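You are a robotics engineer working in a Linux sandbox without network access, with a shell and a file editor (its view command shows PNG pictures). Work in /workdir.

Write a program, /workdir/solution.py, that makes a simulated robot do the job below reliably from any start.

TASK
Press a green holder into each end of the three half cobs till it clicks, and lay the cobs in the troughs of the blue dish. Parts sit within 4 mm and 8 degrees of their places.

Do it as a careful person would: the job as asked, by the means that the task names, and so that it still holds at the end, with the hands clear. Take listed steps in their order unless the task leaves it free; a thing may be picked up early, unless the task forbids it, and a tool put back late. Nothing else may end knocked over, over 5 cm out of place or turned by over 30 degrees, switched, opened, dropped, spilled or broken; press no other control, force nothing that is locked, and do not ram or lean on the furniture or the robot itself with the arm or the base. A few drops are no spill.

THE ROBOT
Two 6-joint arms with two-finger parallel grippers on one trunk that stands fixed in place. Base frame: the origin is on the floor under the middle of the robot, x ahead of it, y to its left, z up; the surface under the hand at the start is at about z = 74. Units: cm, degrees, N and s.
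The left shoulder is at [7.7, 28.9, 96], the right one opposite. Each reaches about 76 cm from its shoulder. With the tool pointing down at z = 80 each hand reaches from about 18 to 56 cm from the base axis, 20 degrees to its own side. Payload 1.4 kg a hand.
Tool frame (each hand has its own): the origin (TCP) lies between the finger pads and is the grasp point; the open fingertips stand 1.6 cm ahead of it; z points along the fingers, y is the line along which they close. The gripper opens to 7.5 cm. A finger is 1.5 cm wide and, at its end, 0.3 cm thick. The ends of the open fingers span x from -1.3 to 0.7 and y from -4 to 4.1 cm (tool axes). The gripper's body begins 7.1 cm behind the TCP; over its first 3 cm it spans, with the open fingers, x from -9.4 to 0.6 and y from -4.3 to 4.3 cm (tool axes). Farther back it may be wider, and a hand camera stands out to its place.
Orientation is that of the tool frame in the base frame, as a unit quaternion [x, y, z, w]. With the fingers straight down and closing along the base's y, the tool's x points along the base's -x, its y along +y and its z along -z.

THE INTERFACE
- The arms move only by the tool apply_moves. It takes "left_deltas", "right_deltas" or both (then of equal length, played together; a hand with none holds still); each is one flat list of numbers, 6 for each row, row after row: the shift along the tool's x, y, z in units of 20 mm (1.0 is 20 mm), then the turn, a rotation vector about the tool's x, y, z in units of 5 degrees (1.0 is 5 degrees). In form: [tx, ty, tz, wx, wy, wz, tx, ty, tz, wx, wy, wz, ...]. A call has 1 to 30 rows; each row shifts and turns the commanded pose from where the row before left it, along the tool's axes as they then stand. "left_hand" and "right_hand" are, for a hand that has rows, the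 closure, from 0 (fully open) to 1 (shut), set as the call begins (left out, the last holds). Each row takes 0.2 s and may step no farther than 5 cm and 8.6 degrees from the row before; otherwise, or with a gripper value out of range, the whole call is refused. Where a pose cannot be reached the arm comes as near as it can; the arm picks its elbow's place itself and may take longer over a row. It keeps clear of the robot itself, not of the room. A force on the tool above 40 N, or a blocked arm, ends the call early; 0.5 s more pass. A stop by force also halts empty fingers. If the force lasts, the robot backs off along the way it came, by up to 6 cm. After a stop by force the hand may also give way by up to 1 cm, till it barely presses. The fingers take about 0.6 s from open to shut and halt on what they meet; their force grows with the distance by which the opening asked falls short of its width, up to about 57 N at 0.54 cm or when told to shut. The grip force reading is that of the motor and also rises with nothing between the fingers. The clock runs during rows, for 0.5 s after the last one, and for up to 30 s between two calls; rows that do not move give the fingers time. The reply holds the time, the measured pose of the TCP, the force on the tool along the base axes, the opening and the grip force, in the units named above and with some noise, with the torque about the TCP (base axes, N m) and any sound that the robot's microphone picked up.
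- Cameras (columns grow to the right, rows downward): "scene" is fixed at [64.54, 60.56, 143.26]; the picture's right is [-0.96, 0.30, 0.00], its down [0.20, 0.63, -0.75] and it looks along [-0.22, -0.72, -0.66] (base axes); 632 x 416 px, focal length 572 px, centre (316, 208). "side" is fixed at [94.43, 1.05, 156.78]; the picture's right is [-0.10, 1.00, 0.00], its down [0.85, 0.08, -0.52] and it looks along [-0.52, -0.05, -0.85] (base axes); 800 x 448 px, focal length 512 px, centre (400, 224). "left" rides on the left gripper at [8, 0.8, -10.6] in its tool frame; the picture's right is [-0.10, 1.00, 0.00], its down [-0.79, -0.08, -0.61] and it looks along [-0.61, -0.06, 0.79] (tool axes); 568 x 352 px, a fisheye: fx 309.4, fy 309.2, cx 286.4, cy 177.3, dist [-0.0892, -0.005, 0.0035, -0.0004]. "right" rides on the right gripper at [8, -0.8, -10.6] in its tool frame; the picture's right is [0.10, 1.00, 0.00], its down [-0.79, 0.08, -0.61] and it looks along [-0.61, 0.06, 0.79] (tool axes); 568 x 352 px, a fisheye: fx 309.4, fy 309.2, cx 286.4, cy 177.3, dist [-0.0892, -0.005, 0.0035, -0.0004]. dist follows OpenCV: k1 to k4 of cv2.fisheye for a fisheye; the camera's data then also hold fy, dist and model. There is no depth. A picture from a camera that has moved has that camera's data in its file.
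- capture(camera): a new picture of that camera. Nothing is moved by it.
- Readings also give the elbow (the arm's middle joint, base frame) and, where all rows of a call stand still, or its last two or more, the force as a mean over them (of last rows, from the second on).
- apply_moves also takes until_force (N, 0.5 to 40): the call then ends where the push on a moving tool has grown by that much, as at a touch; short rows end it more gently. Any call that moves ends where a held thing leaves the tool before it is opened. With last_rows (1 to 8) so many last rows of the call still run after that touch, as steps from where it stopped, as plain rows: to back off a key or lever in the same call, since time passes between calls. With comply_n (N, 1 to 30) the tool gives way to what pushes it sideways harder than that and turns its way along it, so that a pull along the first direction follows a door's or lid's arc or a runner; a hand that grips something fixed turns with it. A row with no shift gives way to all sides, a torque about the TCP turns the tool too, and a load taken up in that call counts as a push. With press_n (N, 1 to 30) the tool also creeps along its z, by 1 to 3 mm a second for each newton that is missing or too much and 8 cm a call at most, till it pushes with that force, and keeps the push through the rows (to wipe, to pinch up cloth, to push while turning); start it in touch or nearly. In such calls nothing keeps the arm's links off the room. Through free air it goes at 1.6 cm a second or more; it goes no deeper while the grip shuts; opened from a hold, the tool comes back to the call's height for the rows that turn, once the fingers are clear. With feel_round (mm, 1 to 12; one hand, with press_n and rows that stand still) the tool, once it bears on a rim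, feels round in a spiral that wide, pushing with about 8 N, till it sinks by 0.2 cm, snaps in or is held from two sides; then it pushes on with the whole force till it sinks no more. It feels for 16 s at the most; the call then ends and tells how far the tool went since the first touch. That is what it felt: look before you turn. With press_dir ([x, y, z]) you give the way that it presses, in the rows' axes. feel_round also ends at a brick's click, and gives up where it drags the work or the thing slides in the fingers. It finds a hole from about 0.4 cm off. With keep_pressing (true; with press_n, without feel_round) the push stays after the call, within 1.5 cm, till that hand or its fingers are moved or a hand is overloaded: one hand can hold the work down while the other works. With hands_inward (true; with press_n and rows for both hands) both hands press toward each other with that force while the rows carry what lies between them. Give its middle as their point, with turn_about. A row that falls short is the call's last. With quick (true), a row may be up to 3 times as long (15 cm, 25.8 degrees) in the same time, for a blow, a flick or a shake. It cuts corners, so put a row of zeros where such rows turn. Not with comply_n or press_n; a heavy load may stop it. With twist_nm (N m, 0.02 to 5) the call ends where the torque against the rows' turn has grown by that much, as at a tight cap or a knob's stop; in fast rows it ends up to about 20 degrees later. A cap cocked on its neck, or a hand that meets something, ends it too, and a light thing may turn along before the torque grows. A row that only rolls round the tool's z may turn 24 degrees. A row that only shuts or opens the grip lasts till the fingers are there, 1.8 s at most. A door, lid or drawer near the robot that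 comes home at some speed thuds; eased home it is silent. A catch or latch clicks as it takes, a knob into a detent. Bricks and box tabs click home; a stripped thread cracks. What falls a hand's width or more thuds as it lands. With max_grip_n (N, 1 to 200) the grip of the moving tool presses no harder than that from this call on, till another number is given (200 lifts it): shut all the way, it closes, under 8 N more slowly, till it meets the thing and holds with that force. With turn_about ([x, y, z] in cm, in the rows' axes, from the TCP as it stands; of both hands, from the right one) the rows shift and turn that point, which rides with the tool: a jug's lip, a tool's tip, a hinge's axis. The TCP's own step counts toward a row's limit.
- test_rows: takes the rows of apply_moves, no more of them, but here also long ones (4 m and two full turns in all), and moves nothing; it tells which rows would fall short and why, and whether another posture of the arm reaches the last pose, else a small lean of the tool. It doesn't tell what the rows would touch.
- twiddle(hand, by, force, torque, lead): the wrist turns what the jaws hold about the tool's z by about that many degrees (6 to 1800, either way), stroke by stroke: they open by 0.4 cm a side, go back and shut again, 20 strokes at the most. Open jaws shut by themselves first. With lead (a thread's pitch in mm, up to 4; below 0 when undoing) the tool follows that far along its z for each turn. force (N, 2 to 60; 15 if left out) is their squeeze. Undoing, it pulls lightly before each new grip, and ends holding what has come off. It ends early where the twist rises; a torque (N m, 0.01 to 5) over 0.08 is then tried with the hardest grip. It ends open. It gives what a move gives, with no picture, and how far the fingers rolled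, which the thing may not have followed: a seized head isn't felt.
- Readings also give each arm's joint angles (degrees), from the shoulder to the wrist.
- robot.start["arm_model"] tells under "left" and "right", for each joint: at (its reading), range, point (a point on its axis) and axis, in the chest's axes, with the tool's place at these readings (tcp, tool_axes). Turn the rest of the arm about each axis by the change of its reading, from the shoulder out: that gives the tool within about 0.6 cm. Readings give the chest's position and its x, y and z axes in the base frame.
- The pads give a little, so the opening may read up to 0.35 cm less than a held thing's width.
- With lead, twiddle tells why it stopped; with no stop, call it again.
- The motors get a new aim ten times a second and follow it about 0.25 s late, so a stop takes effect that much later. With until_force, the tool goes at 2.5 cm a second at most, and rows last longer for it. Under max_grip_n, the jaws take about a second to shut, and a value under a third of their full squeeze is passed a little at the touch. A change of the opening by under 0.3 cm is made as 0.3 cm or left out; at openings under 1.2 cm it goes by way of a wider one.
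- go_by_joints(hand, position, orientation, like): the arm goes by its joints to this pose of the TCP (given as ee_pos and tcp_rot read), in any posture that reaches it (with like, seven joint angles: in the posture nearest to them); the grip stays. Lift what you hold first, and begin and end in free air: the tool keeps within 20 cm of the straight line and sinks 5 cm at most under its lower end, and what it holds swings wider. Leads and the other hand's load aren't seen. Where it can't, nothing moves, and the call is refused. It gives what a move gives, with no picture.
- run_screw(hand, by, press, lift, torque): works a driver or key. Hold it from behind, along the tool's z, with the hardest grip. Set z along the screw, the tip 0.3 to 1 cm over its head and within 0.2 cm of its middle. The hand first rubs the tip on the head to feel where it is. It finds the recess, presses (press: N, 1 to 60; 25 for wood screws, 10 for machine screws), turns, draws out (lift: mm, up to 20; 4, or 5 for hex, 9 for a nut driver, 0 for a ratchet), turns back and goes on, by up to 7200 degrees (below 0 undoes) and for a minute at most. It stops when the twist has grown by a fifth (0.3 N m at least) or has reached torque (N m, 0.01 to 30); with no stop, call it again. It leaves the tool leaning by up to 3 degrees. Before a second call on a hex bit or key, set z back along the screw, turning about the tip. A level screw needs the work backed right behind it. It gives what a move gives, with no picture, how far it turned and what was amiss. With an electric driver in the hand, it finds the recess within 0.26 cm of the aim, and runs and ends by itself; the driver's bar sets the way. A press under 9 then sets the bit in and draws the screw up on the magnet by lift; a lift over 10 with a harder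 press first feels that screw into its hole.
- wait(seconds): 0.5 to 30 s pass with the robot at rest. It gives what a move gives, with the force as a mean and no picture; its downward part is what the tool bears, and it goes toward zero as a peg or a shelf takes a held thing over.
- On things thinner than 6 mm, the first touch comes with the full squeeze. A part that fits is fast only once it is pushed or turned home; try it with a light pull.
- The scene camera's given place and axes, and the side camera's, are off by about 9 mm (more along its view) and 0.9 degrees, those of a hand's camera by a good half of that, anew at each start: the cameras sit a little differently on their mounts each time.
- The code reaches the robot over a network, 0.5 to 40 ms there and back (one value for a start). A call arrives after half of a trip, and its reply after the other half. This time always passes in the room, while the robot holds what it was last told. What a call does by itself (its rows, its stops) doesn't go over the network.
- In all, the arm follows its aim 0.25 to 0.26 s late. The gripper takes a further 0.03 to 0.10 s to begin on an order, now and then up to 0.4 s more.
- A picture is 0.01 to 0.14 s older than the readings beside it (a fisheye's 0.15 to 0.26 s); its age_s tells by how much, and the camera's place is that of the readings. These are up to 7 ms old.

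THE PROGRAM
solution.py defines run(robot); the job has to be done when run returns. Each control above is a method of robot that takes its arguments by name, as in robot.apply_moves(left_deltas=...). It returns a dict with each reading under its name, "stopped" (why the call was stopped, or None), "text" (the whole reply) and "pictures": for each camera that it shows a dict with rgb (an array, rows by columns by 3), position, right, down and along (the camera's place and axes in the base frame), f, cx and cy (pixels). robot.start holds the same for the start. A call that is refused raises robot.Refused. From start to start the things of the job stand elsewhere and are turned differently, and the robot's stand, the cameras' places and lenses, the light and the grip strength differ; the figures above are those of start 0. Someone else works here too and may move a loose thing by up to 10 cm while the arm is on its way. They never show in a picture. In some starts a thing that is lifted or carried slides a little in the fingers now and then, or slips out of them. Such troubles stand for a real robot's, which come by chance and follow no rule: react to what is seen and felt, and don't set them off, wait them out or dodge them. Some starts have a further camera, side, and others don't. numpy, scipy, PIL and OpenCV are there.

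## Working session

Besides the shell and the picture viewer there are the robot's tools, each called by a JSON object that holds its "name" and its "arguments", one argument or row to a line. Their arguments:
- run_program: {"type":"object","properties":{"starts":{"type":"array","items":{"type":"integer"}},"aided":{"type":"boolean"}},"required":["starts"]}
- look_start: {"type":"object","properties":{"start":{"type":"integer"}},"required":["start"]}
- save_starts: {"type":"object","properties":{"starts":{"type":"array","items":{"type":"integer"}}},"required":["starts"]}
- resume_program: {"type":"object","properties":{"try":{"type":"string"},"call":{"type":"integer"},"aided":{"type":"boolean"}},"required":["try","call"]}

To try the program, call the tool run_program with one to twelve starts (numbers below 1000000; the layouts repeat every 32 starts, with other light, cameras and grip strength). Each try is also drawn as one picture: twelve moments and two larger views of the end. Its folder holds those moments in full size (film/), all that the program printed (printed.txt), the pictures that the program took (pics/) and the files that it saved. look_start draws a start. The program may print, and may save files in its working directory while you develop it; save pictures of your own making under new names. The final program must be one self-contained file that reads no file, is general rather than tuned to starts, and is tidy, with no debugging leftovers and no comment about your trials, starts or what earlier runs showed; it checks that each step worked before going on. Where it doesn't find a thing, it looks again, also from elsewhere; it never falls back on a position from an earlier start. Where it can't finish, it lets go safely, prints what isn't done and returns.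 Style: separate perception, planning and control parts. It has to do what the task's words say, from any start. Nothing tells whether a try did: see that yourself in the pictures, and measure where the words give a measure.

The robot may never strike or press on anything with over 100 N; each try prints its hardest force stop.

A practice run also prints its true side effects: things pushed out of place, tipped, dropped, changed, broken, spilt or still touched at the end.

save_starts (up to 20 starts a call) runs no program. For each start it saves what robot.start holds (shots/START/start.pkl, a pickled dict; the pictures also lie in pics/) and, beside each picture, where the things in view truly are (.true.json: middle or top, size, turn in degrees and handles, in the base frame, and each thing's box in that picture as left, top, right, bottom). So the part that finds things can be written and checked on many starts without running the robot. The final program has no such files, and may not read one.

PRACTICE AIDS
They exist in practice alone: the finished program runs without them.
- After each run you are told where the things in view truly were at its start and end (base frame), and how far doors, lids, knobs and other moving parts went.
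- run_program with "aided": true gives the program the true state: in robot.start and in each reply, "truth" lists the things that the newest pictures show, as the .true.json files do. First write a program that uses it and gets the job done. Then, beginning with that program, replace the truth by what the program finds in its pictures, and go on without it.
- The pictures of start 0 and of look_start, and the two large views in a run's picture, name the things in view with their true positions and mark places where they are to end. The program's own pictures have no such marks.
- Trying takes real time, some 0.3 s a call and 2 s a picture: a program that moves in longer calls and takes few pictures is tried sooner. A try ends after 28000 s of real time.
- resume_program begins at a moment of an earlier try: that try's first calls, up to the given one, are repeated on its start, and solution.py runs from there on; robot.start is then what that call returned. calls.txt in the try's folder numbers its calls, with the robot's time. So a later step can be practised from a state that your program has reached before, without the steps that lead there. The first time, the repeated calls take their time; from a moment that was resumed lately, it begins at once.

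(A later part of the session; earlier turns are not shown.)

```bash
cd /workdir && cat parts/p2_see.py
```

```text
# ======================================================================================
# Perception: pictures, and one estimate of the things, the cameras and the arms
# ======================================================================================

FINGERTIP = Kind('fingertip', 0, 0, (),
                 np.r_[grid((-.33, .62), (0, .26), [1.55]), grid((-3.6, .62), (0, .8), [-1.8])], [])
COLOUR_LIMITS = {HOLDER: .1, COB: .3, DISH: .15, FINGERTIP: .8}
LEAFLET_LEAN = 30 * DEG


def spread(lengths, degrees):
    return np.r_[np.broadcast_to(lengths, 3), np.radians(np.broadcast_to(degrees, 3))]


ROOT_SPREAD = spread((1, .4, .4), (.5, 1, .3))
ZERO_SPREAD = np.radians([.6, .8, .8, 3, 2.5, 2.5])
PLAY_SPREAD = np.radians([.1, .08, .1, .2, .15, .15])
MOUNT_SPREAD = spread((.2, .2, .7), .35)
STAND_SPREAD = spread((.5, .5, 1.2), .7)
LYING_SPREAD = spread((.6, .6, .01), (.05, .05, 7))
PROPPED_SPREAD = spread((.6, .6, .5), (.05, 4, 7))
NUDGED_SPREAD = spread((.25, .25, .01), (.05, .05, 3))
GRIPPED_SPREAD = spread((.2, .02, .12), (.05, 1.5, .4))
SLIDING_SPREAD = spread((.4, .01, .25), (.01, 5, .1))


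def camera_pose(data):
    pose = shift(*data['position'])
    pose[:3, :3] = Rotation.from_matrix(np.array([data['right'], data['down'], data['along']]).T).as_matrix()
    return pose


def sample(image, pixels):
    """Interpolated values of a one-channel image at pixels (..., 2)."""
    flat = pixels.reshape(-1, 2).astype(np.float32)
    rows = np.resize(flat, (len(flat) // 1000 + 1, 1000, 2)) if len(flat) > 1000 else flat[None]
    values = cv2.remap(image, rows, None, cv2.INTER_LINEAR, borderMode=cv2.BORDER_REPLICATE) if len(flat) else flat
    return values.ravel()[:len(flat)].reshape(pixels.shape[:-1])


class Picture:
    """A camera's picture, its lens, and for each kind of thing an image of how much of its colour is there."""

    def __init__(self, camera, data):
        self.camera = camera
        self.pose = camera_pose(data)
        self.focal = np.array([data['f'], data.get('fy', data['f'])])
        self.centre = np.array([data['cx'], data['cy']])
        self.fisheye = data['dist'] if data.get('model') == 'fisheye' else None
        self.size = np.array(data['rgb'].shape[1::-1])
        self.postures = {}      # arm -> (readings, opening) when it was taken
        self.robot = {}         # arm -> its bodies then
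        red, green, blue = cv2.split(self.balanced(np.asarray(data['rgb'], np.float32)))
        self.light = green + 15
        self.colour = {HOLDER: green - np.maximum(red, blue), COB: np.minimum(red, 1.2 * green) - blue,
                       DISH: blue - red, FINGERTIP: np.float32(np.percentile(green, 80)) - green}

    @staticmethod
    def balanced(rgb):
        """The picture with its bright, nearly grey parts made grey."""
        some = rgb[::4, ::4].reshape(-1, 3) + 1
        cast = np.log(some / some[:, 1:2])
        grey = (some[:, 1] > .45 * np.percentile(some[:, 1], 95)) & (abs(cast - (.1, 0, -.15)) < .3).all(1)
        return rgb / np.exp(np.median(cast[grey], 0)).astype(np.float32) if grey.sum() > 200 else rgb

    def project(self, points):
        """Pixels of points in the camera's frame."""
        if self.fisheye is None:
            return points[..., :2] / np.maximum(points[..., 2:], 1e-3) * self.focal + self.centre
        radius = np.hypot(points[..., X], points[..., Y]) + 1e-9
        angle = np.arctan2(radius, points[..., Z])
        bent = np.where(angle < 1.3, angle * np.polyval([*self.fisheye[::-1], 1], angle ** 2), 9)
        return points[..., :2] * (bent / radius)[..., None] * self.focal + self.centre

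    def pixels(self, points):
        return self.project(transform(inverse(self.pose), points))

    def within(self, pixels):
        inside = ((pixels > 4) & (pixels < self.size - 5)).all(-1)
        return inside if self.fisheye is None else inside & (np.linalg.norm(pixels - self.centre, axis=-1) < 285)

    def shows(self, kind, pixels):
        return sample(self.colour[kind], pixels) > COLOUR_LIMITS[kind] * sample(self.light, pixels)

    def contour(self, kind, place):
        """Points round the silhouette of a thing: in its own frame, as pixels, and their outward normals."""
        seen = inverse(self.pose) @ place
        points = transform(seen, kind.outline)
        towards = unit(points.mean(0))
        depth = points @ towards
        if depth.min() < .3 or towards[Z] < .25:
            return None
        across = unit(np.cross((0, 1, 0), towards))
        flat = np.c_[points @ across, points @ np.cross(towards, across)] / depth[:, None]
        corners = cv2.convexHull(flat.astype(np.float32), returnPoints=False)[:, 0]
        corners = kind.outline[np.r_[corners, corners[0]]]
        sides = np.linalg.norm(np.diff(self.project(transform(seen, corners)), axis=0), axis=1)
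        run = np.r_[0, np.cumsum(np.minimum(sides, 400) + 1e-9)]
        count = int(np.clip(run[-1] / 4, 14, 90))
        at = (np.arange(count) + .5) / count * run[-1]
        side = np.searchsorted(run, at) - 1
        along = corners[side + 1] - corners[side]
        local = corners[side] + along * ((at - run[side]) / np.diff(run)[side])[:, None]
        pixels = self.project(transform(seen, local))
        way = unit(self.project(transform(seen, local + 1e-3 * unit(along))) - pixels)
        return local, pixels, np.c_[way[:, 1], -way[:, 0]], run[-1]

    def edges(self, kind, pixels, normals, reach):
        """How far along each normal the kind's colour ends, and whether it does so within reach."""
        steps = np.arange(-reach - 3, reach + 3.01, .5)
        lines = pixels[:, None] + steps[:, None] * normals[:, None]
        beside = np.c_[normals[:, 1], -normals[:, 0]][:, None]
        colour = sum(sample(self.colour[kind], lines + k * beside) for k in (-1, 0, 1)) / 3
        limit = COLOUR_LIMITS[kind] * sample(self.light, lines)
        inner = (colour[:, :-12] + colour[:, 1:-11] + colour[:, 2:-10]) / 3
        outer = (colour[:, 12:] + colour[:, 11:-1] + colour[:, 10:-2]) / 3
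        ends = (inner > limit[:, 1:-11]) & (outer < np.minimum(.45 * inner, limit[:, 11:-1]))
        strength = ends * (colour[:, 4:-8] - colour[:, 8:-4]) * np.exp(-.5 * (steps[6:-6] / reach) ** 2)
        best = strength.argmax(1)
        profile = np.take_along_axis(colour, best[:, None] + np.arange(13), 1)
        fall = np.maximum(-np.diff(profile), 0) ** 2
        offsets = steps[6:-6][best] + fall @ ((np.arange(12) - 5.5) / 2) / (fall.sum(1) + 1e-6)
        return offsets, (strength.max(1) > 0) & self.within(pixels + offsets[:, None] * normals)

    def thin_line(self, points):
        """Contrast, against both of its sides, of a pin that would lie along these points."""
        pixels = self.pixels(points)
        way = unit(pixels[-1] - pixels[0])
        across = np.array([way[1], -way[0]])
        half = max(2.2, .35 * self.focal[0] / np.linalg.norm(points[0] - self.pose[:3, 3]))
        offsets = np.array([-half, 0, half])[:, None] + np.linspace(-.5, .5, 5) * half
        left, middle, right = sample(self.light, pixels + offsets[..., None, None] * across)
        ridge = (abs(2 * middle - left - right) - abs(left - right)) / (left + right)
        return np.clip(ridge, 0, .3).mean(1).max()


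def on_outline(kind, local):
    """Leaves out where a convex outline is untrue: over the dish's notches, and where a fingertip was cut off."""
    if kind is DISH:
        from_trough = abs((local[:, Y] + TROUGH_PITCH / 2) % TROUGH_PITCH - TROUGH_PITCH / 2)
        return (local[:, Z] < 0) | (abs(local[:, X]) < 6) | (from_trough > 2.7)
    return local[:, Z] > -1.2 if kind is FINGERTIP else np.ones(len(local), bool)


class Filter:
    """A Kalman filter over some Unknowns."""

    def __init__(self):
        self.unknowns = []
        self.covariance = np.zeros((0, 0))

    def add(self, value, deviation):
        self.unknowns.append(Unknown(value, len(self.unknowns)))
        self.covariance = np.pad(self.covariance, (0, 6))
        self.loosen(self.unknowns[-1], deviation)
        return self.unknowns[-1]

    def loosen(self, unknown, deviation, keep=1.0):
        """Adds uncertainty to an unknown, keeping the given share of what was there."""
        self.covariance[unknown.slot] *= keep
        self.covariance[:, unknown.slot] *= keep
        self.covariance[unknown.slot, unknown.slot] += np.diag(deviation ** 2)

    def chain(self, place, slopes, unknown):
        """Appends an unknown pose to a place; slopes give the place's twist for a change of the state."""
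        place = place @ unknown.value
        slopes = np.zeros((6, len(self.covariance))) if slopes is None else slopes.copy()
        slopes[:, unknown.slot] += adjoint(place)
        return place, slopes

    def update(self, measure, rounds):
        """Iterated update; measure(round) returns information and pull at the present values."""
        before = [Unknown(unknown.value, k) for k, unknown in enumerate(self.unknowns)]
        step = np.zeros(len(self.covariance))
        for k in range(rounds):
            information, pull = measure(k)
            after = np.linalg.solve(np.eye(len(step)) + self.covariance @ information, self.covariance)
            step = after @ (pull + information @ step)
            for unknown, old in zip(self.unknowns, before):
                unknown.value = old.changed(step[unknown.slot])
        self.covariance = (after + after.T) / 2

    def save(self):
        return [unknown.value for unknown in self.unknowns], self.covariance.copy()

    def restore(self, saved):
        self.covariance = saved[1].copy()
        for unknown, value in zip(self.unknowns, saved[0]):
            unknown.value = value


class Scene:
    """All that is known of the arms, the cameras, the things and the room."""

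    def __init__(self, start):
        self.filter = Filter()
        add = self.filter.add
        self.arms = [Arm(name, add(shift(6, 30 * side, 96), ROOT_SPREAD), add(np.zeros(6), ZERO_SPREAD),
                         add(np.zeros(6), PLAY_SPREAD)) for name, side in (('left', 1), ('right', -1))]
        self.read(start)
        self.seen_at = {arm: arm.readings for arm in self.arms}
        self.nominal_mounts = {arm.name: inverse(read_pose(start, arm)) @ camera_pose(start['pictures'][arm.name])
                               for arm in self.arms}
        self.cameras = {name: add(mount, MOUNT_SPREAD) for name, mount in self.nominal_mounts.items()}
        self.fixed = [name for name in start['pictures'] if name not in self.cameras]
        self.cameras.update({name: add(camera_pose(start['pictures'][name]), STAND_SPREAD) for name in self.fixed})
        self.missing = [Thing(kind, add(np.eye(4), LYING_SPREAD))
                        for kind in (DISH, COB, HOLDER) for _ in range(kind.count)]
        self.dish = self.missing[0]
        self.things = []
        self.prior = self.filter.covariance.copy()
        self.footprints = np.zeros((0, 2))
        self.patch = self.fence = None
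        self.fixtures = []

    def read(self, reply):
        for arm in self.arms:
            arm.readings = solve_joints(arm.nominal_root, read_pose(reply, arm))
            arm.opening = max(float(reply[arm.name + '_opening']), 0.0)

    def picture(self, camera, data):
        picture = Picture(camera, data)
        for arm in self.arms:
            readings = arm.readings
            if arm.name == camera:
                readings = solve_joints(arm.nominal_root, picture.pose @ inverse(self.nominal_mounts[camera]))
            picture.postures[arm] = readings, arm.opening
        self.place_robot(picture)
        return picture

    # ---- the state of the job

    def other(self, arm):
        return self.arms[arm is self.arms[0]]

    def loose(self, kind):
        return [thing for thing in self.things if thing.kind is kind and thing.arm is None]

    def troughs(self):
        return [self.dish.place() @ trough for trough in TROUGHS]

    def misfit(self, cob):
        """Distance and angle by which a cob lies off the nearest trough."""
        local = min((inverse(trough) @ cob.place() for trough in self.troughs()),
                    key=lambda pose: np.linalg.norm(pose[:3, 3]))
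        return np.linalg.norm(local[:3, 3]), np.arccos(min(abs(local[X, X]), 1))

    def is_done(self, cob):
        distance, angle = self.misfit(cob)
        return cob.arm is None and len(cob.holders) == 2 and distance < .3 and angle < 5 * DEG

    def free_troughs(self, cob):
        others = [body for thing in self.things if thing.arm is None and thing not in (cob, self.dish)
                  for body in thing.bodies()]
        return [trough for trough in self.troughs() if clearance(transform(trough, COB.solids[0].balls), others) > 0]

    def put(self, thing, place):
        """Notes that a thing lies at about this place: on the table, or else on the dish."""
        thing.arm, thing.misses = None, 0
        local = inverse(self.dish.place()) @ place
        on_dish = thing is not self.dish and (abs(local[:2, 3]) < DISH.half_size[:2]).all()
        height = TABLE + thing.kind.half_size[Z] + on_dish * (TROUGHS[0][Z, 3] + DISH.half_size[Z] - COB.half_size[Z])
        roll = inverse(upright(place)) @ place if thing.kind is COB else np.eye(4)
        thing.holders = {end: roll @ seat for end, seat in thing.holders.items()}
        thing.pose.value = shift(*place[:2, 3], height) @ rot(Z, heading(place))
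        self.filter.loosen(thing.pose, PROPPED_SPREAD if on_dish else LYING_SPREAD, 0)

    def attach(self, thing, arm):
        """Notes that the arm has shut its fingers on a thing, which centres it between them."""
        held = inverse(arm.tool()) @ thing.place()
        axis, across = unit(held[:3, X] * (1, 0, 1)), np.array([0, np.sign(held[Y, Y]), 0])
        pose = shift(held[X, 3], 0, held[Z, 3])
        pose[:3, :3] = np.c_[axis, across, np.cross(axis, across)]
        thing.pose.value, thing.arm, arm.load = pose, arm, thing
        self.filter.loosen(thing.pose, GRIPPED_SPREAD, 0)

    def detach(self, arm):
        thing, arm.load = arm.load, None
        self.put(thing, thing.place())
        return thing

    def join(self, cob, end, seat, arm):
        """Notes that the holder in an arm's hand now sits in the cob."""
        cob.holders[end] = seat
        self.things.remove(arm.load)
        arm.load = None

    def turn_round(self, cob):
        """Swaps the names of a cob's ends."""
        cob.holders = {-end: rot(Z, np.pi) @ seat for end, seat in cob.holders.items()}
        self.put(cob, cob.place() @ rot(Z, np.pi))

    def unsettle(self, thing):
        """Allows that a thing may have moved a little, so that the next picture places it anew."""
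        self.filter.loosen(thing.pose, SLIDING_SPREAD if thing.arm else NUDGED_SPREAD)

    def lose(self, thing):
        if thing.arm:
            self.detach(thing.arm)
        self.things.remove(thing)
        self.missing.append(thing)

    # ---- refining it by a picture
< truncated lines 304-311 >
....filter.covariance)))
            slopes[:, arm.root.slot] = adjoint(arm.root.value)
            slopes[:, arm.zero.slot] = slopes[:, arm.play.slot] = joint_twists(frames)
            tools[arm.name] = frames[-1], slopes
            picture.robot[arm] = arm.bodies(joints, opening)
        camera = self.filter.chain(*tools.get(picture.camera, (np.eye(4), None)), self.cameras[picture.camera])
        picture.pose = camera[0]
        return camera, tools

    def placed(self, tools):
        """The place and slopes of each thing, given those of the tools."""
        return {thing: self.filter.chain(*(tools[thing.arm.name] if thing.arm else (np.eye(4), None)), thing.pose)
                for thing in self.things}

    def marks(self, picture, tools):
        """What a picture may show: (thing, kind, place, slopes, bodies that may hide it)."""
        placed = self.placed(tools)
        parts = [(thing, kind, placed[thing][0] @ local) for thing in self.things for kind, local in thing.parts()]
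        for part in parts:
            thing, kind, place = part
            own = thing.arm if thing.arm and thing.arm.name == picture.camera else None
            screen = [body for arm, bodies in picture.robot.items() if arm is not own for body in bodies]
            screen += [(solid, other[2]) for other in parts if other is not part and other[1] is not DISH
                       for solid in other[1].solids[:1]]
            yield thing, kind, place, placed[thing][1], screen
        for arm, (_, opening) in picture.postures.items():
            if arm.name == picture.camera and not arm.load and opening > 2.5:
                for side in (-1, 1):
                    place = tools[arm.name][0] @ shift(y=side * opening / 2) @ np.diag([1., side, 1, 1])
                    yield None, FINGERTIP, place, tools[arm.name][1], []

    def trace(self, picture, kind, place, slopes, screen, shrink):
        """Finds a thing's edges near its expected outline.

        Returns the slopes and offsets of the edges found, how many could be seen, and the reach of the search.
        """
        contour = picture.contour(kind, place)
        if contour is None:
            return None
        local, pixels, normals, length = contour
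        points = transform(place, local)
        visible = picture.within(pixels) & on_outline(kind, local)
        if visible.sum() >= 4:
            visible[visible] = ~hidden(picture.pose[:3, 3], points[visible], screen, .12 if shrink < .3 else .3)
        if visible.sum() < 4:
            return None
        points, pixels, normals = points[visible], pixels[visible], normals[visible]
        gradient = ((picture.pixels(points[:, None] + 1e-3 * np.eye(3)) - pixels[:, None]) * normals[:, None]).sum(-1)
        rows = np.c_[gradient, np.cross(points, gradient)] * 1e3 @ slopes
        doubt = np.sqrt(((rows @ self.filter.covariance) * rows).sum(1).max())
        reach = max(3, round(shrink * min(3 * doubt, .1 * length, 40)))
        offsets, found = picture.edges(kind, pixels, normals, reach)
        return rows[found], offsets[found], len(points), reach

    def observe(self, picture):
        """Refines everything by a picture, and notes which things it confirms."""
        for arm, (readings, _) in picture.postures.items():
            keep = np.exp(-np.linalg.norm(readings - self.seen_at[arm]) / .5)
            arm.play.value = arm.play.value * keep
            self.filter.loosen(arm.play, PLAY_SPREAD * np.sqrt(1.01 - keep ** 2), keep)
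            self.seen_at[arm] = readings
        shrinking = (1, 1, .5, .25, .1, 0)
        tally, doubted = {}, set()

        def measure(k):
            (_, camera_slopes), tools = self.place_robot(picture)
            information, pull = np.zeros_like(self.filter.covariance), np.zeros(len(self.filter.covariance))
            tally.clear()
            for thing, kind, place, slopes, screen in self.marks(picture, tools):
                traced = self.trace(picture, kind, place, slopes - camera_slopes, screen, shrinking[k])
                if traced is None:
                    continue
                rows, offsets, visible, reach = traced
                tally[thing] = tally.get(thing, 0) + np.array([(abs(offsets) < 1.5).sum(), visible])
                if thing not in doubted and len(offsets) >= 4:
                    scale = reach / 4
                    weights = 1 / ((scale ** 2 + offsets ** 2) * .3 * max(1, len(offsets) / 12))
                    # Blur and light make a whole outline look a little larger or smaller than it is.
                    weights = np.diag(weights) - np.outer(weights, weights) / (weights.sum() + 1 / .3 ** 2)
                    information += rows.T @ weights @ rows
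                    pull += rows.T @ weights @ offsets
            return information, pull

        saved = self.filter.save()
        for _ in range(2):
            self.filter.restore(saved)
            self.filter.update(measure, len(shrinking))
            wrong = {thing for thing, (matched, visible) in tally.items() if matched < .4 * visible and thing}
            if wrong <= doubted:
                break
            doubted |= wrong
        self.place_robot(picture)
        for thing in self.things:
            matched, visible = tally.get(thing, (0, 0))
            thing.match = matched / visible if visible >= 8 else np.nan
            if thing.match > .55:
                thing.misses = 0
                if thing.kind is HOLDER and thing.arm is None:
                    self.find_pin(picture, thing)
            elif thing.match < .3:
                thing.misses += 1

    def find_pin(self, picture, holder):
        """Weighs on which end of a holder the picture shows the pin, and turns the holder round if need be."""
        screen = [body for bodies in picture.robot.values() for body in bodies] + [(HOLDER.solids[0], holder.place())]
        screen += [body for thing in self.things if thing is not holder and thing.kind is not DISH
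                   for body in thing.bodies()]
        contrast = {}
        for end in (-1, 1):
            points = transform(holder.place(), grid(end * np.linspace(2.2, 3.6, 9), [0], [0]))
            pixels = picture.pixels(points)
            if (picture.within(pixels).all() and np.linalg.norm(pixels[-1] - pixels[0]) > 5
                    and not hidden(picture.pose[:3, 3], points, screen, .15).any()):
                contrast[end] = picture.thin_line(points)
        holder.pin_votes += sum(end * (value - .04) for end, value in contrast.items())
        if holder.pin_votes < 0:
            holder.pin_votes *= -1
            holder.pose.value = holder.pose.value @ rot(Z, np.pi)
            self.filter.loosen(holder.pose, spread((.15, .15, .01), (.05, .05, 3)), 0)

    # ---- finding things

    def colour_share(self, kind, pictures, points):
        """For each point, the share of the pictures that could show it which have the kind's colour there."""
        coloured, views = np.zeros(len(points)), np.zeros(len(points))
        for picture in pictures:
            pixels = picture.pixels(points)
            seen = np.flatnonzero(picture.within(pixels))
            placed = self.placed(self.place_robot(picture)[1])
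            screen = [body for thing in self.things if thing is not self.dish for body in thing.bodies(placed[thing][0])]
            screen += [body for bodies in picture.robot.values() for body in bodies]
            seen = seen[~hidden(picture.pose[:3, 3], points[seen], screen, .3)]
            views[seen] += 1
            coloured[seen] += picture.shows(kind, pixels[seen])
        return coloured / (views + .2)

    def search(self, kind, pictures):
        """Poses on the table, best first, at which the pictures agree on something of the kind's colour and size."""
        cell = .5 if kind is DISH else .3
        middle, half = ((45, 0), 80) if kind is DISH else (self.dish.place()[:2, 3], 45)
        xs, ys = (np.arange(centre - half, centre + half, cell) for centre in middle)
        points = np.stack(np.broadcast_arrays(xs[:, None], ys, TABLE + kind.half_size[Z]), -1)
        share = self.colour_share(kind, pictures, points.reshape(-1, 3)).reshape(points.shape[:2]).astype(np.float32)
        size, rim = np.array(kind.half_size[:2]), .3 * kind.half_size[Y] + .5
        steps = np.arange(1, (np.linalg.norm(size) + rim) / cell + 2) * cell
        steps = np.r_[-steps[::-1], 0, steps]
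        turns = np.arange(0, 180, 6) * DEG
        scores = []
        for turn in turns:
            local = np.stack(np.meshgrid(steps, steps, indexing='ij'), -1) @ rot(Z, turn)[:2, :2]
            beyond = (abs(local) - size).max(-1)
            inside, around = beyond < -.2, (beyond > .3) & (beyond < rim + .3)
            scores.append(cv2.filter2D(share, -1, inside / inside.sum() - around / around.sum()))
        score, turn = np.max(scores, 0), turns[np.argmax(scores, 0)]
        poses = []
        for _ in range(kind.count + 3):
            best = np.unravel_index(score.argmax(), score.shape)
            if score[best] < .35:
                break
            poses.append(shift(*points[best]) @ rot(Z, turn[best]))
            local = transform(inverse(poses[-1]), points)[..., :2]
            score[(abs(local) < size + .8 * size.min()).all(-1)] = 0
        return poses

    def lacks(self, kind):
        return [thing for thing in self.missing if thing.kind is kind]

    def take_up(self, kind, place, pictures):
        """Supposes that a missing thing, the one that was last nearest, lies at this place."""
        thing = min(self.lacks(kind), key=lambda thing: np.linalg.norm(thing.place()[:3, 3] - place[:3, 3]))
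        if len(thing.holders) == 1:
            handle = transform(*thing.holders.values(), grid((-1, 0, 1), [0], [0]))
            place = max((place, place @ rot(Z, np.pi)),
                        key=lambda pose: self.colour_share(HOLDER, pictures, transform(pose, handle)).sum())
        self.put(thing, place)
        thing.pin_votes = 0.0
        self.missing.remove(thing)
        self.things.append(thing)
        return thing

    def find(self, pictures, kinds=(DISH, COB, HOLDER)):
        """Takes up those missing things whose colour and edges the pictures show."""
        for kind in kinds:
            places = self.search(kind, pictures) if self.lacks(kind) else []
            while places and self.lacks(kind):
                supposed = [self.take_up(kind, places.pop(0), pictures) for _ in self.lacks(kind)[:len(places)]]
                covariance = self.filter.covariance.copy()
                self.confirm(pictures, supposed)
                self.filter.covariance = covariance

    def confirm(self, pictures, things):
        """Refines everything by the pictures, and drops those of the things that they do not bear out."""
        matches = []
        for picture in pictures:
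            self.observe(picture)
            matches.append([thing.match for thing in things])
        for thing, values in zip(things, np.transpose(matches)):
            if (values > .55).sum() <= (values < .3).sum():
                self.lose(thing)

    def start_over(self):
        """Keeps the present values as a first guess but forgets how sure they were."""
        self.filter.covariance = self.prior.copy()

    # ---- the room

    @staticmethod
    def outside(points, region):
        """How far points lie outside a convex region of the floor plan; negative inside."""
        return (points[..., :2] @ region[:, :2].T + region[:, 2]).max(-1)

    def dish_ahead(self):
        """The dish's pose on the table, turned so that its y points away from the robot."""
        dish = self.dish.place()
        return shift(*dish[:2, 3], TABLE) @ rot(Z, heading(dish) + (0 if dish[:2, Y] @ dish[:2, 3] > 0 else np.pi))

    def around_dish(self):
        """Points of the table from whose views all of the parts can be seen."""
        return list(transform(self.dish_ahead(), np.array([(0, -4, 0), (-15, -12, 0), (-16, 3, 0), (0, -12, 0),
                                                           (16, 3, 0), (16, -12, 0), (0, 0, 0)], float)))

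    def patch_points(self, step):
        low, high = self.footprints.min(0), self.footprints.max(0)
        points = grid(np.arange(low[X], high[X], step), np.arange(low[Y], high[Y], step))
        return points[self.outside(points, self.patch) < -2]

    def map_patch(self):
        """The table surely spans the places where things have lain; the arms stay near that patch and the robot."""
        lying = balls_of([body for thing in self.things if thing.arm is None for body in thing.bodies()])
        rim = lathe([(0, 1)], 8)[:, 1:]
        points = np.r_[self.footprints, (lying[:, None, :2] + rim * lying[:, None, 3:]).reshape(-1, 2)]
        hull = ConvexHull(points)
        self.footprints, self.patch = points[hull.vertices], hull.equations
        around = (self.footprints[:, None] + 13 * rim).reshape(-1, 2)
        self.fence = ConvexHull(np.r_[around, grid((-25, 40), (-52, 52))]).equations

    def find_leaflet(self, pictures):
        """Walls off the leaflet that leans back behind the dish, at the plane on which the pictures agree best."""
        base = self.dish_ahead()
        options = grid(np.arange(11.5, 21, .5), np.arange(-14, 15, 2) * DEG)
        feet = base @ shift(y=options[:, 0]) @ rot(Z, options[:, 1])
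        sheet = transform(feet @ rot(X, -LEAFLET_LEAN), grid(np.arange(-17, 17, .8), [0], np.arange(2, 22, .8)))
        middle = sheet[len(sheet) // 2]
        total, squares, views = np.zeros((3,) + sheet.shape[:2])
        for picture in pictures:
            screen = [body for bodies in picture.robot.values() for body in bodies]
            seen = picture.within(picture.pixels(middle)) & ~hidden(picture.pose[:3, 3], middle, screen, 1)
            ink = cv2.GaussianBlur(np.log(picture.light), None, 1.5)
            ink = sample(ink - cv2.GaussianBlur(ink, None, 12), picture.pixels(sheet[:, seen])).clip(-.3, .3)
            total[:, seen] += ink
            squares[:, seen] += ink ** 2
            views[:, seen] += 1
        agreement = (total ** 2 - squares).sum(1) / ((squares * (views - 1)).sum(1) + 1e-6)
        foot = feet[agreement.argmax()] if agreement.max() > .25 else base @ shift(y=options[0, 0])
        lying = transform(inverse(foot), balls_of([body for thing in self.things for body in thing.bodies()]))
        self.fixtures = []
        for span in ((-80, -18), (-18, 18), (18, 80)):
            before = lying[(lying[:, X] > span[0] - 2) & (lying[:, X] < span[1] + 2)]
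            back = (before[:, Y] + before[:, 3]).max(initial=-1.5) + 1
            self.fixtures.append((box(span, (0, 60), (-40, 36)), foot @ shift(y=back) @ rot(X, -LEAFLET_LEAN)))


def read_pose(reply, arm):
    """The tool's pose as the robot reports it."""
    pose = shift(*reply[arm.name + '_ee_pos'])
    pose[:3, :3] = Rotation.from_quat(reply[arm.name + '_tcp_rot']).as_matrix()
    return pose
```

```bash
cd /workdir && sed -n 300,314p parts/p2_see.py; cat parts/p3_plan.py
```

```text
        self.things.remove(thing)
        self.missing.append(thing)

    # ---- refining it by a picture

    def place_robot(self, picture):
        """Puts camera and arms where they were for a picture; returns (place, slopes) of the camera and the tools."""
        tools = {}
        for arm, (readings, opening) in picture.postures.items():
            joints = readings + arm.error(readings)
            frames = arm.frames(joints)
            slopes = np.zeros((6, len(self.filter.covariance)))
            slopes[:, arm.root.slot] = adjoint(arm.root.value)
            slopes[:, arm.zero.slot] = slopes[:, arm.play.slot] = joint_twists(frames)
            tools[arm.name] = frames[-1], slopes
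# ======================================================================================
# Planning: grips, places, meetings of the hands and the ways between them
# ======================================================================================

HOVER = 5.0             # height above a grip or a place from which the hand comes straight down
STANDOFF = 6.0          # how far out of its seat a holder starts, and the open hand ends
ROOMY = 1.2             # gap kept on the way
JOINT_LEVERS = np.array([45, 45, 35, 22, 18, 12])
PRESS_FORCE = 27.0
SERVO_LAG_LIMIT = .46   # a joint that lags its aim by much more counts as blocked
VIEW_ABOVE_FINGERS = 12 * DEG
LOOK_FLOOR = TABLE + 9
PIN_AXIS_ROLLS = (np.pi / 2, -np.pi / 2)


class Grips:
    """Ways to grip a lying thing: tool poses in its frame, with the opening to come in with.

    A row holds: the side of the tool (along its x) to which the thing's +x points, how far the
    fingers slant toward that +x, where along the axis they grip, how far the hand leans round
    the axis, a half turn of the thing or none, the opening, and a penalty.
    """

    def __init__(self, rows, depth):
        self.rows, self.depth = rows, depth
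        side, self.slant, along, lean, turned, self.opening, self.penalty = rows.T
        slant, lean = self.slant * DEG, lean * DEG
        down_x, down_z = -side * np.sin(slant), np.cos(slant)
        deep = depth - np.abs(np.sin(lean)) * self.opening / 2
        back = (deep - .485 * np.abs(down_x)) / (.5 * down_x + down_z)
        self.tools = (rot(Z, turned * np.pi) @ shift(along) @ rot(X, lean) @ rot(Y, -slant) @ rot(Z, np.pi * (side > 0))
                      @ rot(Y, np.pi) @ shift(back / 2 - TIP[X], 0, back - TIP[Z]))

    def only(self, mask):
        return Grips(self.rows[mask], self.depth)


def grip_rows(side, slants, best, alongs, leans, turns, openings):
    rows = grid([side], slants, alongs, leans, turns, openings)
    penalty = (abs(rows[:, 1] - best) / 25 + abs(rows[:, 2] - alongs[0]) + abs(rows[:, 3]) / 10
               + (openings[0] - rows[:, 5]) / 2)
    return np.c_[rows, penalty]


PRESS_GRIPS = Grips(np.r_[grip_rows(-1, (20, 27, 34, 40), 25, (-.3,), (0,), (0,), (4, 2.9)),
                          grip_rows(1, (0, 10, 20, 30), 15, (-.5,), (0,), (0,), (4, 2.9))], .65)
COB_GRIPS = Grips(grip_rows(-1, (0, 8, 15, 22, 30), 12, (0,), (0,), (0, 1), (6.6, 5.6)), .9)
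CARRY_GRIPS = {
    HOLDER: Grips(np.concatenate([grip_rows(side, (-42, -35, -25, -12, 0, 12, 25, 35, 42), 0, (0, -.9, .9),
                                            (0, -12, 12), (0,), (3.6, 2.7)) for side in (-1, 1)]), .65),
    COB: Grips(grip_rows(-1, (-30, -15, 0, 15, 30, 40), 10, (0, -2, 2), (0, -12, 12), (0, 1), (6.6, 5.6)), 1.5)}


@dataclass
class Grip:
    tool: np.ndarray
    opening: float
    slant: float
    score: float


@dataclass
class Meeting:
    """Where the cob is held for a press, and the seat of the holder in the cob's frame."""
    cob: np.ndarray
    seat: np.ndarray


class Planner:
    def __init__(self, scene):
        self.scene = scene
        self.random = np.random.default_rng(0)
        self.looks = {arm: [rest(arm)] for arm in scene.arms}

    # ---- what is free

    def obstacles(self, ignore=()):
        lying = [thing for thing in self.scene.things if thing.arm is None and thing not in ignore]
        return TORSO + self.scene.fixtures + [body for thing in lying for body in thing.bodies()]

    def reach_of(self, arm, joints=None, opening=None, loaded=True):
        """The bodies of an arm and of what it carries."""
        bodies = arm.bodies(joints, opening)
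        if loaded and arm.load:
            bodies += arm.load.bodies(arm.tool(joints) @ arm.load.pose.value)
        return bodies

    def gaps(self, balls, obstacles):
        """Least gap from the obstacles, the table, what may lie beside the parts and the room beyond."""
        height = balls[..., Z] - balls[..., 3] - TABLE
        beside = np.maximum(height - 3, 3.5 - self.scene.outside(balls, self.scene.patch))
        room = -self.scene.outside(balls, self.scene.fence) - balls[..., 3]
        return np.minimum(np.minimum(np.minimum(height, beside), room).min(-1), clearance(balls, obstacles))

    def rate(self, arm, tools, openings, obstacles, lift=HOVER, leeway=False):
        """Score for coming straight down to each tool pose; -inf where that cannot be done."""
        joints = arm.solve(shift(z=np.array([0, lift / 2, lift]))[:, None] @ tools)
        slack = arm.slack(joints).min(0)
        score = np.full(len(tools), -np.inf)
        able = np.flatnonzero(slack > (0 if leeway else 3 * DEG))
        if able.size:
            gap = self.gaps(balls_of(arm.bodies(joints[:, able], openings[able])), obstacles).min(0) + .1 * leeway
            score[able] = np.where(gap > .08, np.minimum(slack[able] / DEG, 18) / 9 + 4 * np.minimum(gap, .3), -np.inf)
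        return score

    # ---- grips and places

    def grips(self, arm, thing, grips, place=None):
        """The grips by which the arm can take a thing, or leave it at a place, best first."""
        place = thing.place() if place is None else place
        tools = upright(place) @ grips.tools
        score = self.rate(arm, tools, grips.opening, self.obstacles([thing])) - grips.penalty
        return [Grip(grips.tools[k], grips.opening[k], grips.slant[k], score[k])
                for k in np.argsort(-score) if np.isfinite(score[k])]

    def laying_grips(self, arm, cob, trough):
        """The cob grips whose slant also allows the arm to lay the cob in the trough."""
        narrow = COB_GRIPS.only(COB_GRIPS.opening < 6)
        slants = [grip.slant for grip in self.grips(arm, cob, narrow, shift(z=.35) @ trough)]
        return COB_GRIPS.only(np.isin(COB_GRIPS.slant, slants))

    def best_place(self, arm, places):
        """The place, of several, at which the arm can best leave what it holds."""
        if not len(places):
            return None
        tools = places @ inverse(arm.load.pose.value)
        score = self.rate(arm, shift(z=.35) @ tools, np.full(len(tools), release_opening(arm.load)), self.obstacles())
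        return places[np.argmax(score)] if np.isfinite(score.max()) else None

    def free_spots(self, thing):
        """Poses on the table among the parts at which a thing would lie free, and their gaps."""
        spots = self.scene.patch_points(2.0)
        turns = np.arange(24) * 15 * DEG
        poses = (shift(*spots.T, TABLE + thing.kind.half_size[Z])[:, None] @ rot(Z, turns)).reshape(-1, 4, 4)
        balls = balls_of(thing.bodies(poses))
        gap = clearance(balls, self.obstacles([thing]))
        free = (gap > 1.5) & (self.scene.outside(balls, self.scene.patch).max(-1) < -1)
        return poses[free], gap[free]

    def staging(self, thing, giver, tools, taker, wanted):
        """A free spot to which the giver, by one of its tool poses, can bring a thing for the taker.

        Returns the index of the tool pose and the spot, or None.
        """
        spots, gap = self.free_spots(thing)
        if not len(spots) or not len(tools) or not len(wanted.tools):
            return None
        ease = lambda arm, poses: np.minimum(arm.slack(arm.solve(spots[:, None] @ poses)) / DEG, 20) / 9
        wide = wanted.only(wanted.opening == wanted.opening.max())
        giving = ease(giver, tools) - .15 * np.arange(len(tools))
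        distance = np.linalg.norm(spots[:, :2, 3] - thing.place()[:2, 3], axis=1)
        score = (ease(taker, wide.tools) - wide.penalty).max(1) + giving.max(1) + gap / 3 - distance / 40
        opening = np.array([release_opening(thing)])
        for k in np.argsort(-score)[:240:3]:
            for j in np.argsort(-giving[k])[:3]:
                tool = shift(z=.15) @ spots[k] @ tools[j]
                if np.isfinite(self.rate(giver, tool[None], opening, self.obstacles([thing]))[0]):
                    taken = self.grips(taker, thing, wanted, spots[k])
                    if taken and taken[0].score > 1:
                        return j, spots[k]
        return None

    def relay(self, thing, taker, wanted, givers):
        """(arm, grip, spot): a move of the thing after which the taker can grip it as wanted, or is nearer to that."""
        carry = CARRY_GRIPS[thing.kind]
        options = [(arm, self.grips(arm, thing, carry)) for arm in givers]
        options = sorted([option for option in options if option[1]], key=lambda option: -option[1][0].score)
        for second_hand in (False, True):
            for giver, grips in options:
                grips = list({(grip.slant, grip.tool[0, 0] > 0): grip for grip in grips[::-1]}.values())
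                grips.sort(key=lambda grip: -grip.score)
                tools = np.array([grip.tool for grip in grips[:8]])
                goal = (giver, carry.only(carry.penalty < .5)) if second_hand else (taker, wanted)
                found = None if second_hand and grips[0].score > 2 else self.staging(thing, giver, tools, *goal)
                if found:
                    return giver, grips[found[0]], found[1]
        return None

    def drag(self, holder, arms):
        """(arm, tool pose, pull): shut fingertips on top of a holder that is beyond any grip, and their way back."""
        obstacles = self.obstacles([holder])
        place = holder.place()
        turns = grid(np.arange(40, 66, 4), (-15, 0, 15), np.arange(-112, 113, 16)) * DEG
        best, best_score = None, -np.inf
        for arm in arms:
            way = place[:3, 3] - arm.root.value[:3, 3]
            azimuth = np.arctan2(way[Y], way[X])
            tip = place[:3, 3] + (0, 0, HOLDER.half_size[Z] + .15)
            tools = (shift(*tip) @ rot(Z, azimuth) @ rot(Y, np.pi - turns[:, 0]) @ rot(X, turns[:, 1])
                     @ rot(Z, turns[:, 2]) @ shift(*-TIP))
            start = self.rate(arm, tools, np.zeros(len(tools)), obstacles, 3)
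            tools, start = tools[np.isfinite(start)], start[np.isfinite(start)]
            for length, swerve in grid((4, 7, 10), (0, -25, 25, -50, 50)) if len(tools) else ():
                pull = -length * rot(Z, azimuth + swerve * DEG)[:3, X]
                steps = shift(*(np.linspace(.2, 1, 5)[:, None] * pull).T)
                balls = balls_of(holder.bodies(steps @ place))
                room = clearance(balls, obstacles)
                if room.min() < .2 or self.scene.outside(balls[-1], self.scene.patch).max() > 0:
                    continue
                score = np.min([start] + [self.rate(arm, step @ tools, np.zeros(len(tools)), obstacles, 3)
                                          for step in steps[2::2]], 0)
                score += min(room[-1], 2.5) + length * np.cos(swerve * DEG) / 4 - np.linalg.norm(way) / 5
                if score.max() > best_score:
                    best, best_score = (arm, tools[np.argmax(score)], pull), score.max()
        return best

    # ---- the order of the work

    def ready_holders(self, arm):
        """(holder, grip) pairs that the arm can take for pressing, those most in the way of the dish first."""
        dish = inverse(self.scene.dish.place())
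        pairs = [(holder, self.grips(arm, holder, PRESS_GRIPS)) for holder in self.scene.loose(HOLDER)]
        pairs = [(holder, grips[0]) for holder, grips in pairs if grips]
        return sorted(pairs, key=lambda pair: abs((dish @ pair[0].place())[X, 3]) / 8 - pair[1].score
                      + 2 * pair[0].failures)

    def jobs(self):
        """(arm, cob, grips) for the cobs that are not done, cheapest first; the grips suit a free trough."""
        scene = self.scene
        cobs = [cob for cob in scene.loose(COB) if not scene.is_done(cob)]
        ready = {scene.other(arm): len(self.ready_holders(arm)) + 2 * bool(arm.load) for arm in scene.arms}
        options = []
        for cob in cobs:
            for trough in scene.free_troughs(cob):
                usable = {arm: self.laying_grips(arm, cob, trough) for arm in scene.arms}
                usable = {arm: grips for arm, grips in usable.items() if len(grips.tools)}
                for arm, grips in usable.items():
                    direct = self.grips(arm, cob, grips)
                    cost = (max(0, 2 - len(cob.holders) - ready[arm]) + .6 * len(usable) - len(cob.holders)
                            + (-direct[0].score / 10 if direct else 1.5) + cob.failures / 2)
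                    options.append((cost, arm, cob, grips))
        return [option[1:] for option in sorted(options, key=lambda option: option[0])]

    # ---- where the hands meet

    def meeting(self, cob_arm, pin_arm, ends, rolls=PIN_AXIS_ROLLS):
        """Where the hands can bring holder and cob together and press hardest; (end, Meeting) or None."""
        cob, holder = cob_arm.load, pin_arm.load
        seats = [(end, socket(end) @ rot(X, roll)) for end in ends for roll in rolls]
        spots = self.scene.patch_points(2.0)
        count = 12000
        obstacles = self.obstacles()
        found = []
        for end, seat in seats:
            places = shift(*spots[self.random.integers(len(spots), size=count)].T,
                           self.random.uniform(TABLE + 6, TABLE + 24, count))
            places[:, :3, :3] = Rotation.random(count, random_state=self.random).as_matrix()
            for spread in (1, .5, 0):
                score, pairs = self.rate_meetings(cob_arm, pin_arm, places, seat, obstacles)
                order = np.argsort(-score)[:40]
                places, score, pairs = places[order], score[order], pairs[:, order]
                if spread:
                    steps = self.random.normal(size=(40 * 40, 6)) * spread * np.array([2.5] * 3 + [10 * DEG] * 3)
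                    moved = shift(*steps[:, :3].T)
                    moved[:, :3, :3] = Rotation.from_rotvec(steps[:, 3:]).as_matrix()
                    places = np.r_[places, np.repeat(places, 40, 0) @ moved]
            found += [(value, end, Meeting(place, seat), pairs[:, k])
                      for k, (value, place) in enumerate(zip(score, places)) if np.isfinite(value)]
        for _, end, meeting, (holding, seated, apart) in sorted(found, key=lambda entry: -entry[0]):
            way = np.linspace(seated, apart, 3)
            hand = balls_of(pin_arm.bodies(way, 3.5))
            if clearance(hand, cob_arm.bodies(holding)).min() > .9:
                return end, meeting
        return None

    def rate_meetings(self, cob_arm, pin_arm, places, seat, obstacles):
        """Scores of cob poses for a press, and the joints: cob arm, pin arm seated and pin arm apart."""
        in_hand = inverse(pin_arm.load.pose.value)
        seats = places @ seat
        joints = np.array([cob_arm.solve(places @ inverse(cob_arm.load.pose.value)), pin_arm.solve(seats @ in_hand),
                           pin_arm.solve(seats @ shift(-STANDOFF) @ in_hand)])
        arms = (cob_arm, pin_arm, pin_arm)
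        slack = np.min([arm.slack(angles) for arm, angles in zip(arms, joints)], 0)
        able = np.flatnonzero((slack > 5 * DEG) & (self.scene.outside(places[:, :3, 3], self.scene.patch) < -2))
        score = np.full(len(places), -np.inf)
        slack, lag = slack[able], np.zeros(len(able))
        for arm, angles, push in ((cob_arm, joints[0, able], -PRESS_FORCE), (pin_arm, joints[1, able], PRESS_FORCE)):
            give = joint_torques(arm.frames(angles), seats[able, :3, 3], push * seats[able, :3, X]) / STIFFNESS
            slack = np.minimum(slack, arm.slack(angles + give * (1 + FLEX_SHARE)) + 4 * DEG)
            lag = np.maximum(lag, np.abs(give).max(-1))
        travel = sum(self.distance(joints[k, able], arms[k].joints()) for k in (0, 2))
        score[able] = (np.minimum(slack / DEG, 20) / 8 - 25 * np.maximum(lag - SERVO_LAG_LIMIT, 0) - 2 * lag
                       - travel / 80 - (places[able, Z, 3] - TABLE) / 8)
        score[able[slack < 6 * DEG]] = -np.inf
        keep = np.argsort(-score)[:250]
        keep = keep[np.isfinite(score[keep])]
        balls = [balls_of(self.reach_of(arm, angles[keep])) for arm, angles in zip(arms, joints)]
        gap = np.min([self.gaps(some, obstacles) for some in balls], 0)
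        thick = [some[:, :sum(len(solid.balls) for _, solid in cob_arm.links)] for some in balls[:2]]
        between = np.linalg.norm(thick[0][:, :, None, :3] - thick[1][:, None, :, :3], axis=-1)
        between = (between - thick[0][:, :, None, 3] - thick[1][:, None, :, 3]).min((1, 2), initial=FAR)
        gap = np.minimum(gap - .5, between)
        result = np.full(len(places), -np.inf)
        result[keep] = score[keep] + np.minimum(gap, 2.5) - 20 * (gap < 1)
        return np.where(result > -15, result, -np.inf), joints

    # ---- looking

    def view(self, arm, target):
        """A posture from which the arm's camera sees a point, unlike those of its last looks; or None."""
        count = 4000
        azimuth, tilt, roll, distance = self.random.uniform((-np.pi, 5 * DEG, -np.pi, 24), (np.pi, 60 * DEG, np.pi, 58),
                                                            (count, 4)).T
        cameras = (shift(*target) @ rot(Z, azimuth) @ rot(Y, np.pi - tilt) @ rot(Z, roll) @ shift(z=-distance)
                   @ rot(X, -VIEW_ABOVE_FINGERS))
        joints = arm.solve(cameras @ inverse(self.scene.cameras[arm.name].value))
        novelty = np.linalg.norm(joints[:, None, 3:] - np.array(self.looks[arm][-8:])[:, 3:], axis=-1).min(1)
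        score = 4 * np.minimum(novelty, .7) - distance / 8 - tilt - self.distance(joints, arm.joints()) / 40
        able = np.flatnonzero((arm.slack(joints) > 8 * DEG) & (abs(joints[:, 5]) < 80 * DEG))
        able = able[np.argsort(-score[able])[:300]]
        other = self.reach_of(self.scene.other(arm))
        balls = balls_of(self.reach_of(arm, joints[able]))
        roomy = (self.gaps(balls, self.obstacles() + other) > 2.5) & ((balls[..., Z] - balls[..., 3]).min(-1) > LOOK_FLOOR)
        for k in able[roomy]:
            if not hidden(cameras[k, :3, 3], np.array([target]), other, 2).any():
                self.looks[arm].append(joints[k])
                return joints[k]
        return None

    # ---- ways

    @staticmethod
    def distance(first, second):
        return np.linalg.norm((first - second) * JOINT_LEVERS, axis=-1)

    def route(self, arm, goal):
        """Corners, in joint angles, of a free way to the goal; None if none is found."""
        start = arm.joints()
        obstacles = self.obstacles() + self.reach_of(self.scene.other(arm))
        gaps = lambda joints: self.gaps(balls_of(self.reach_of(arm, joints)), obstacles)
        ends = np.array([start, goal])
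        end_gaps = gaps(ends)
        if end_gaps[1] < 0:
            return None

        def free(joints):
            allowed = (end_gaps - .15 + .08 * self.distance(joints[:, None], ends)).min(1)
            return gaps(joints) > np.minimum(ROOMY, allowed)

        def passable(first, second):
            return free(np.linspace(first, second, int(self.distance(first, second) / 1.2) + 2)).all()

        if passable(start, goal):
            return ends
        lifted = arm.solve(shift(z=np.array([2, 5, 9]))[:, None] @ arm.tool(ends)).reshape(-1, 6)
        for spread in (8, 16, 30):
            along = np.clip(self.random.uniform(-.2, 1.2, (300, 1)), 0, 1)
            scatter = self.random.normal(size=(300, 6)) * self.random.uniform(.2, 1, (300, 1)) * spread / JOINT_LEVERS
            nodes = np.r_[lifted, start + along * (goal - start) + scatter]
            nodes = np.r_[ends, nodes[(arm.slack(nodes) > 2 * DEG) & free(nodes)][:90]]
            cost = self.distance(nodes[:, None], nodes) ** 1.1
            proven = set()
            for _ in range(250):
                before = dijkstra(cost, indices=1, return_predecessors=True)[1]
                if before[0] < 0:
                    break
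                way = [0]
                while way[-1] != 1:
                    way.append(before[way[-1]])
                for a, b in zip(way, way[1:]):
                    if (a, b) not in proven and not passable(nodes[a], nodes[b]):
                        cost[a, b] = cost[b, a] = 0
                        break
                    proven.add((a, b))
                else:
                    return nodes[way]
        return None

    def waiting_places(self, arm, needed):
        """Postures, nearest first, in which the arm keeps well clear of the bodies that the other arm needs."""
        spots = self.scene.patch_points(6.0)
        way = spots - arm.root.value[:2, 3]
        facing = rot(Z, np.arctan2(way[:, Y], way[:, X])) @ rot(Y, 165 * DEG)
        joints = arm.solve(np.concatenate([shift(*spots.T, TABLE + height) @ facing for height in (10, 17)]))
        joints = joints[arm.slack(joints) > 5 * DEG]
        over_floor = np.r_[np.zeros(len(joints)), np.ones(3)]
        joints = np.r_[joints, [rest(arm, swing) for swing in (0, 25, 50)]]
        balls = balls_of(self.reach_of(arm, joints))
        gap = clearance(balls, needed)
        cost = self.distance(joints, arm.joints()) - 25 * gap + over_floor * (200 if arm.load else -20)
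        free = (gap > 2) & (self.gaps(balls, self.obstacles()) > ROOMY)
        return [joints[k] for k in np.argsort(cost) if free[k]]


def upright(place):
    """The pose of a lying thing, rolled about its axis till its y is level."""
    axis = place[:3, X]
    return shift(*place[:3, 3]) @ rot(Z, heading(place)) @ rot(Y, -np.arcsin(np.clip(axis[Z], -1, 1)))


def release_opening(thing):
    return 2 * thing.kind.half_size[Y] + 1.1


def rest(arm, swing=0):
    """A posture drawn in, high up in front of the arm's own shoulder, or swung outward by some degrees."""
    return np.radians([swing * arm.side, -10, 108, 62, 0, 0])
```

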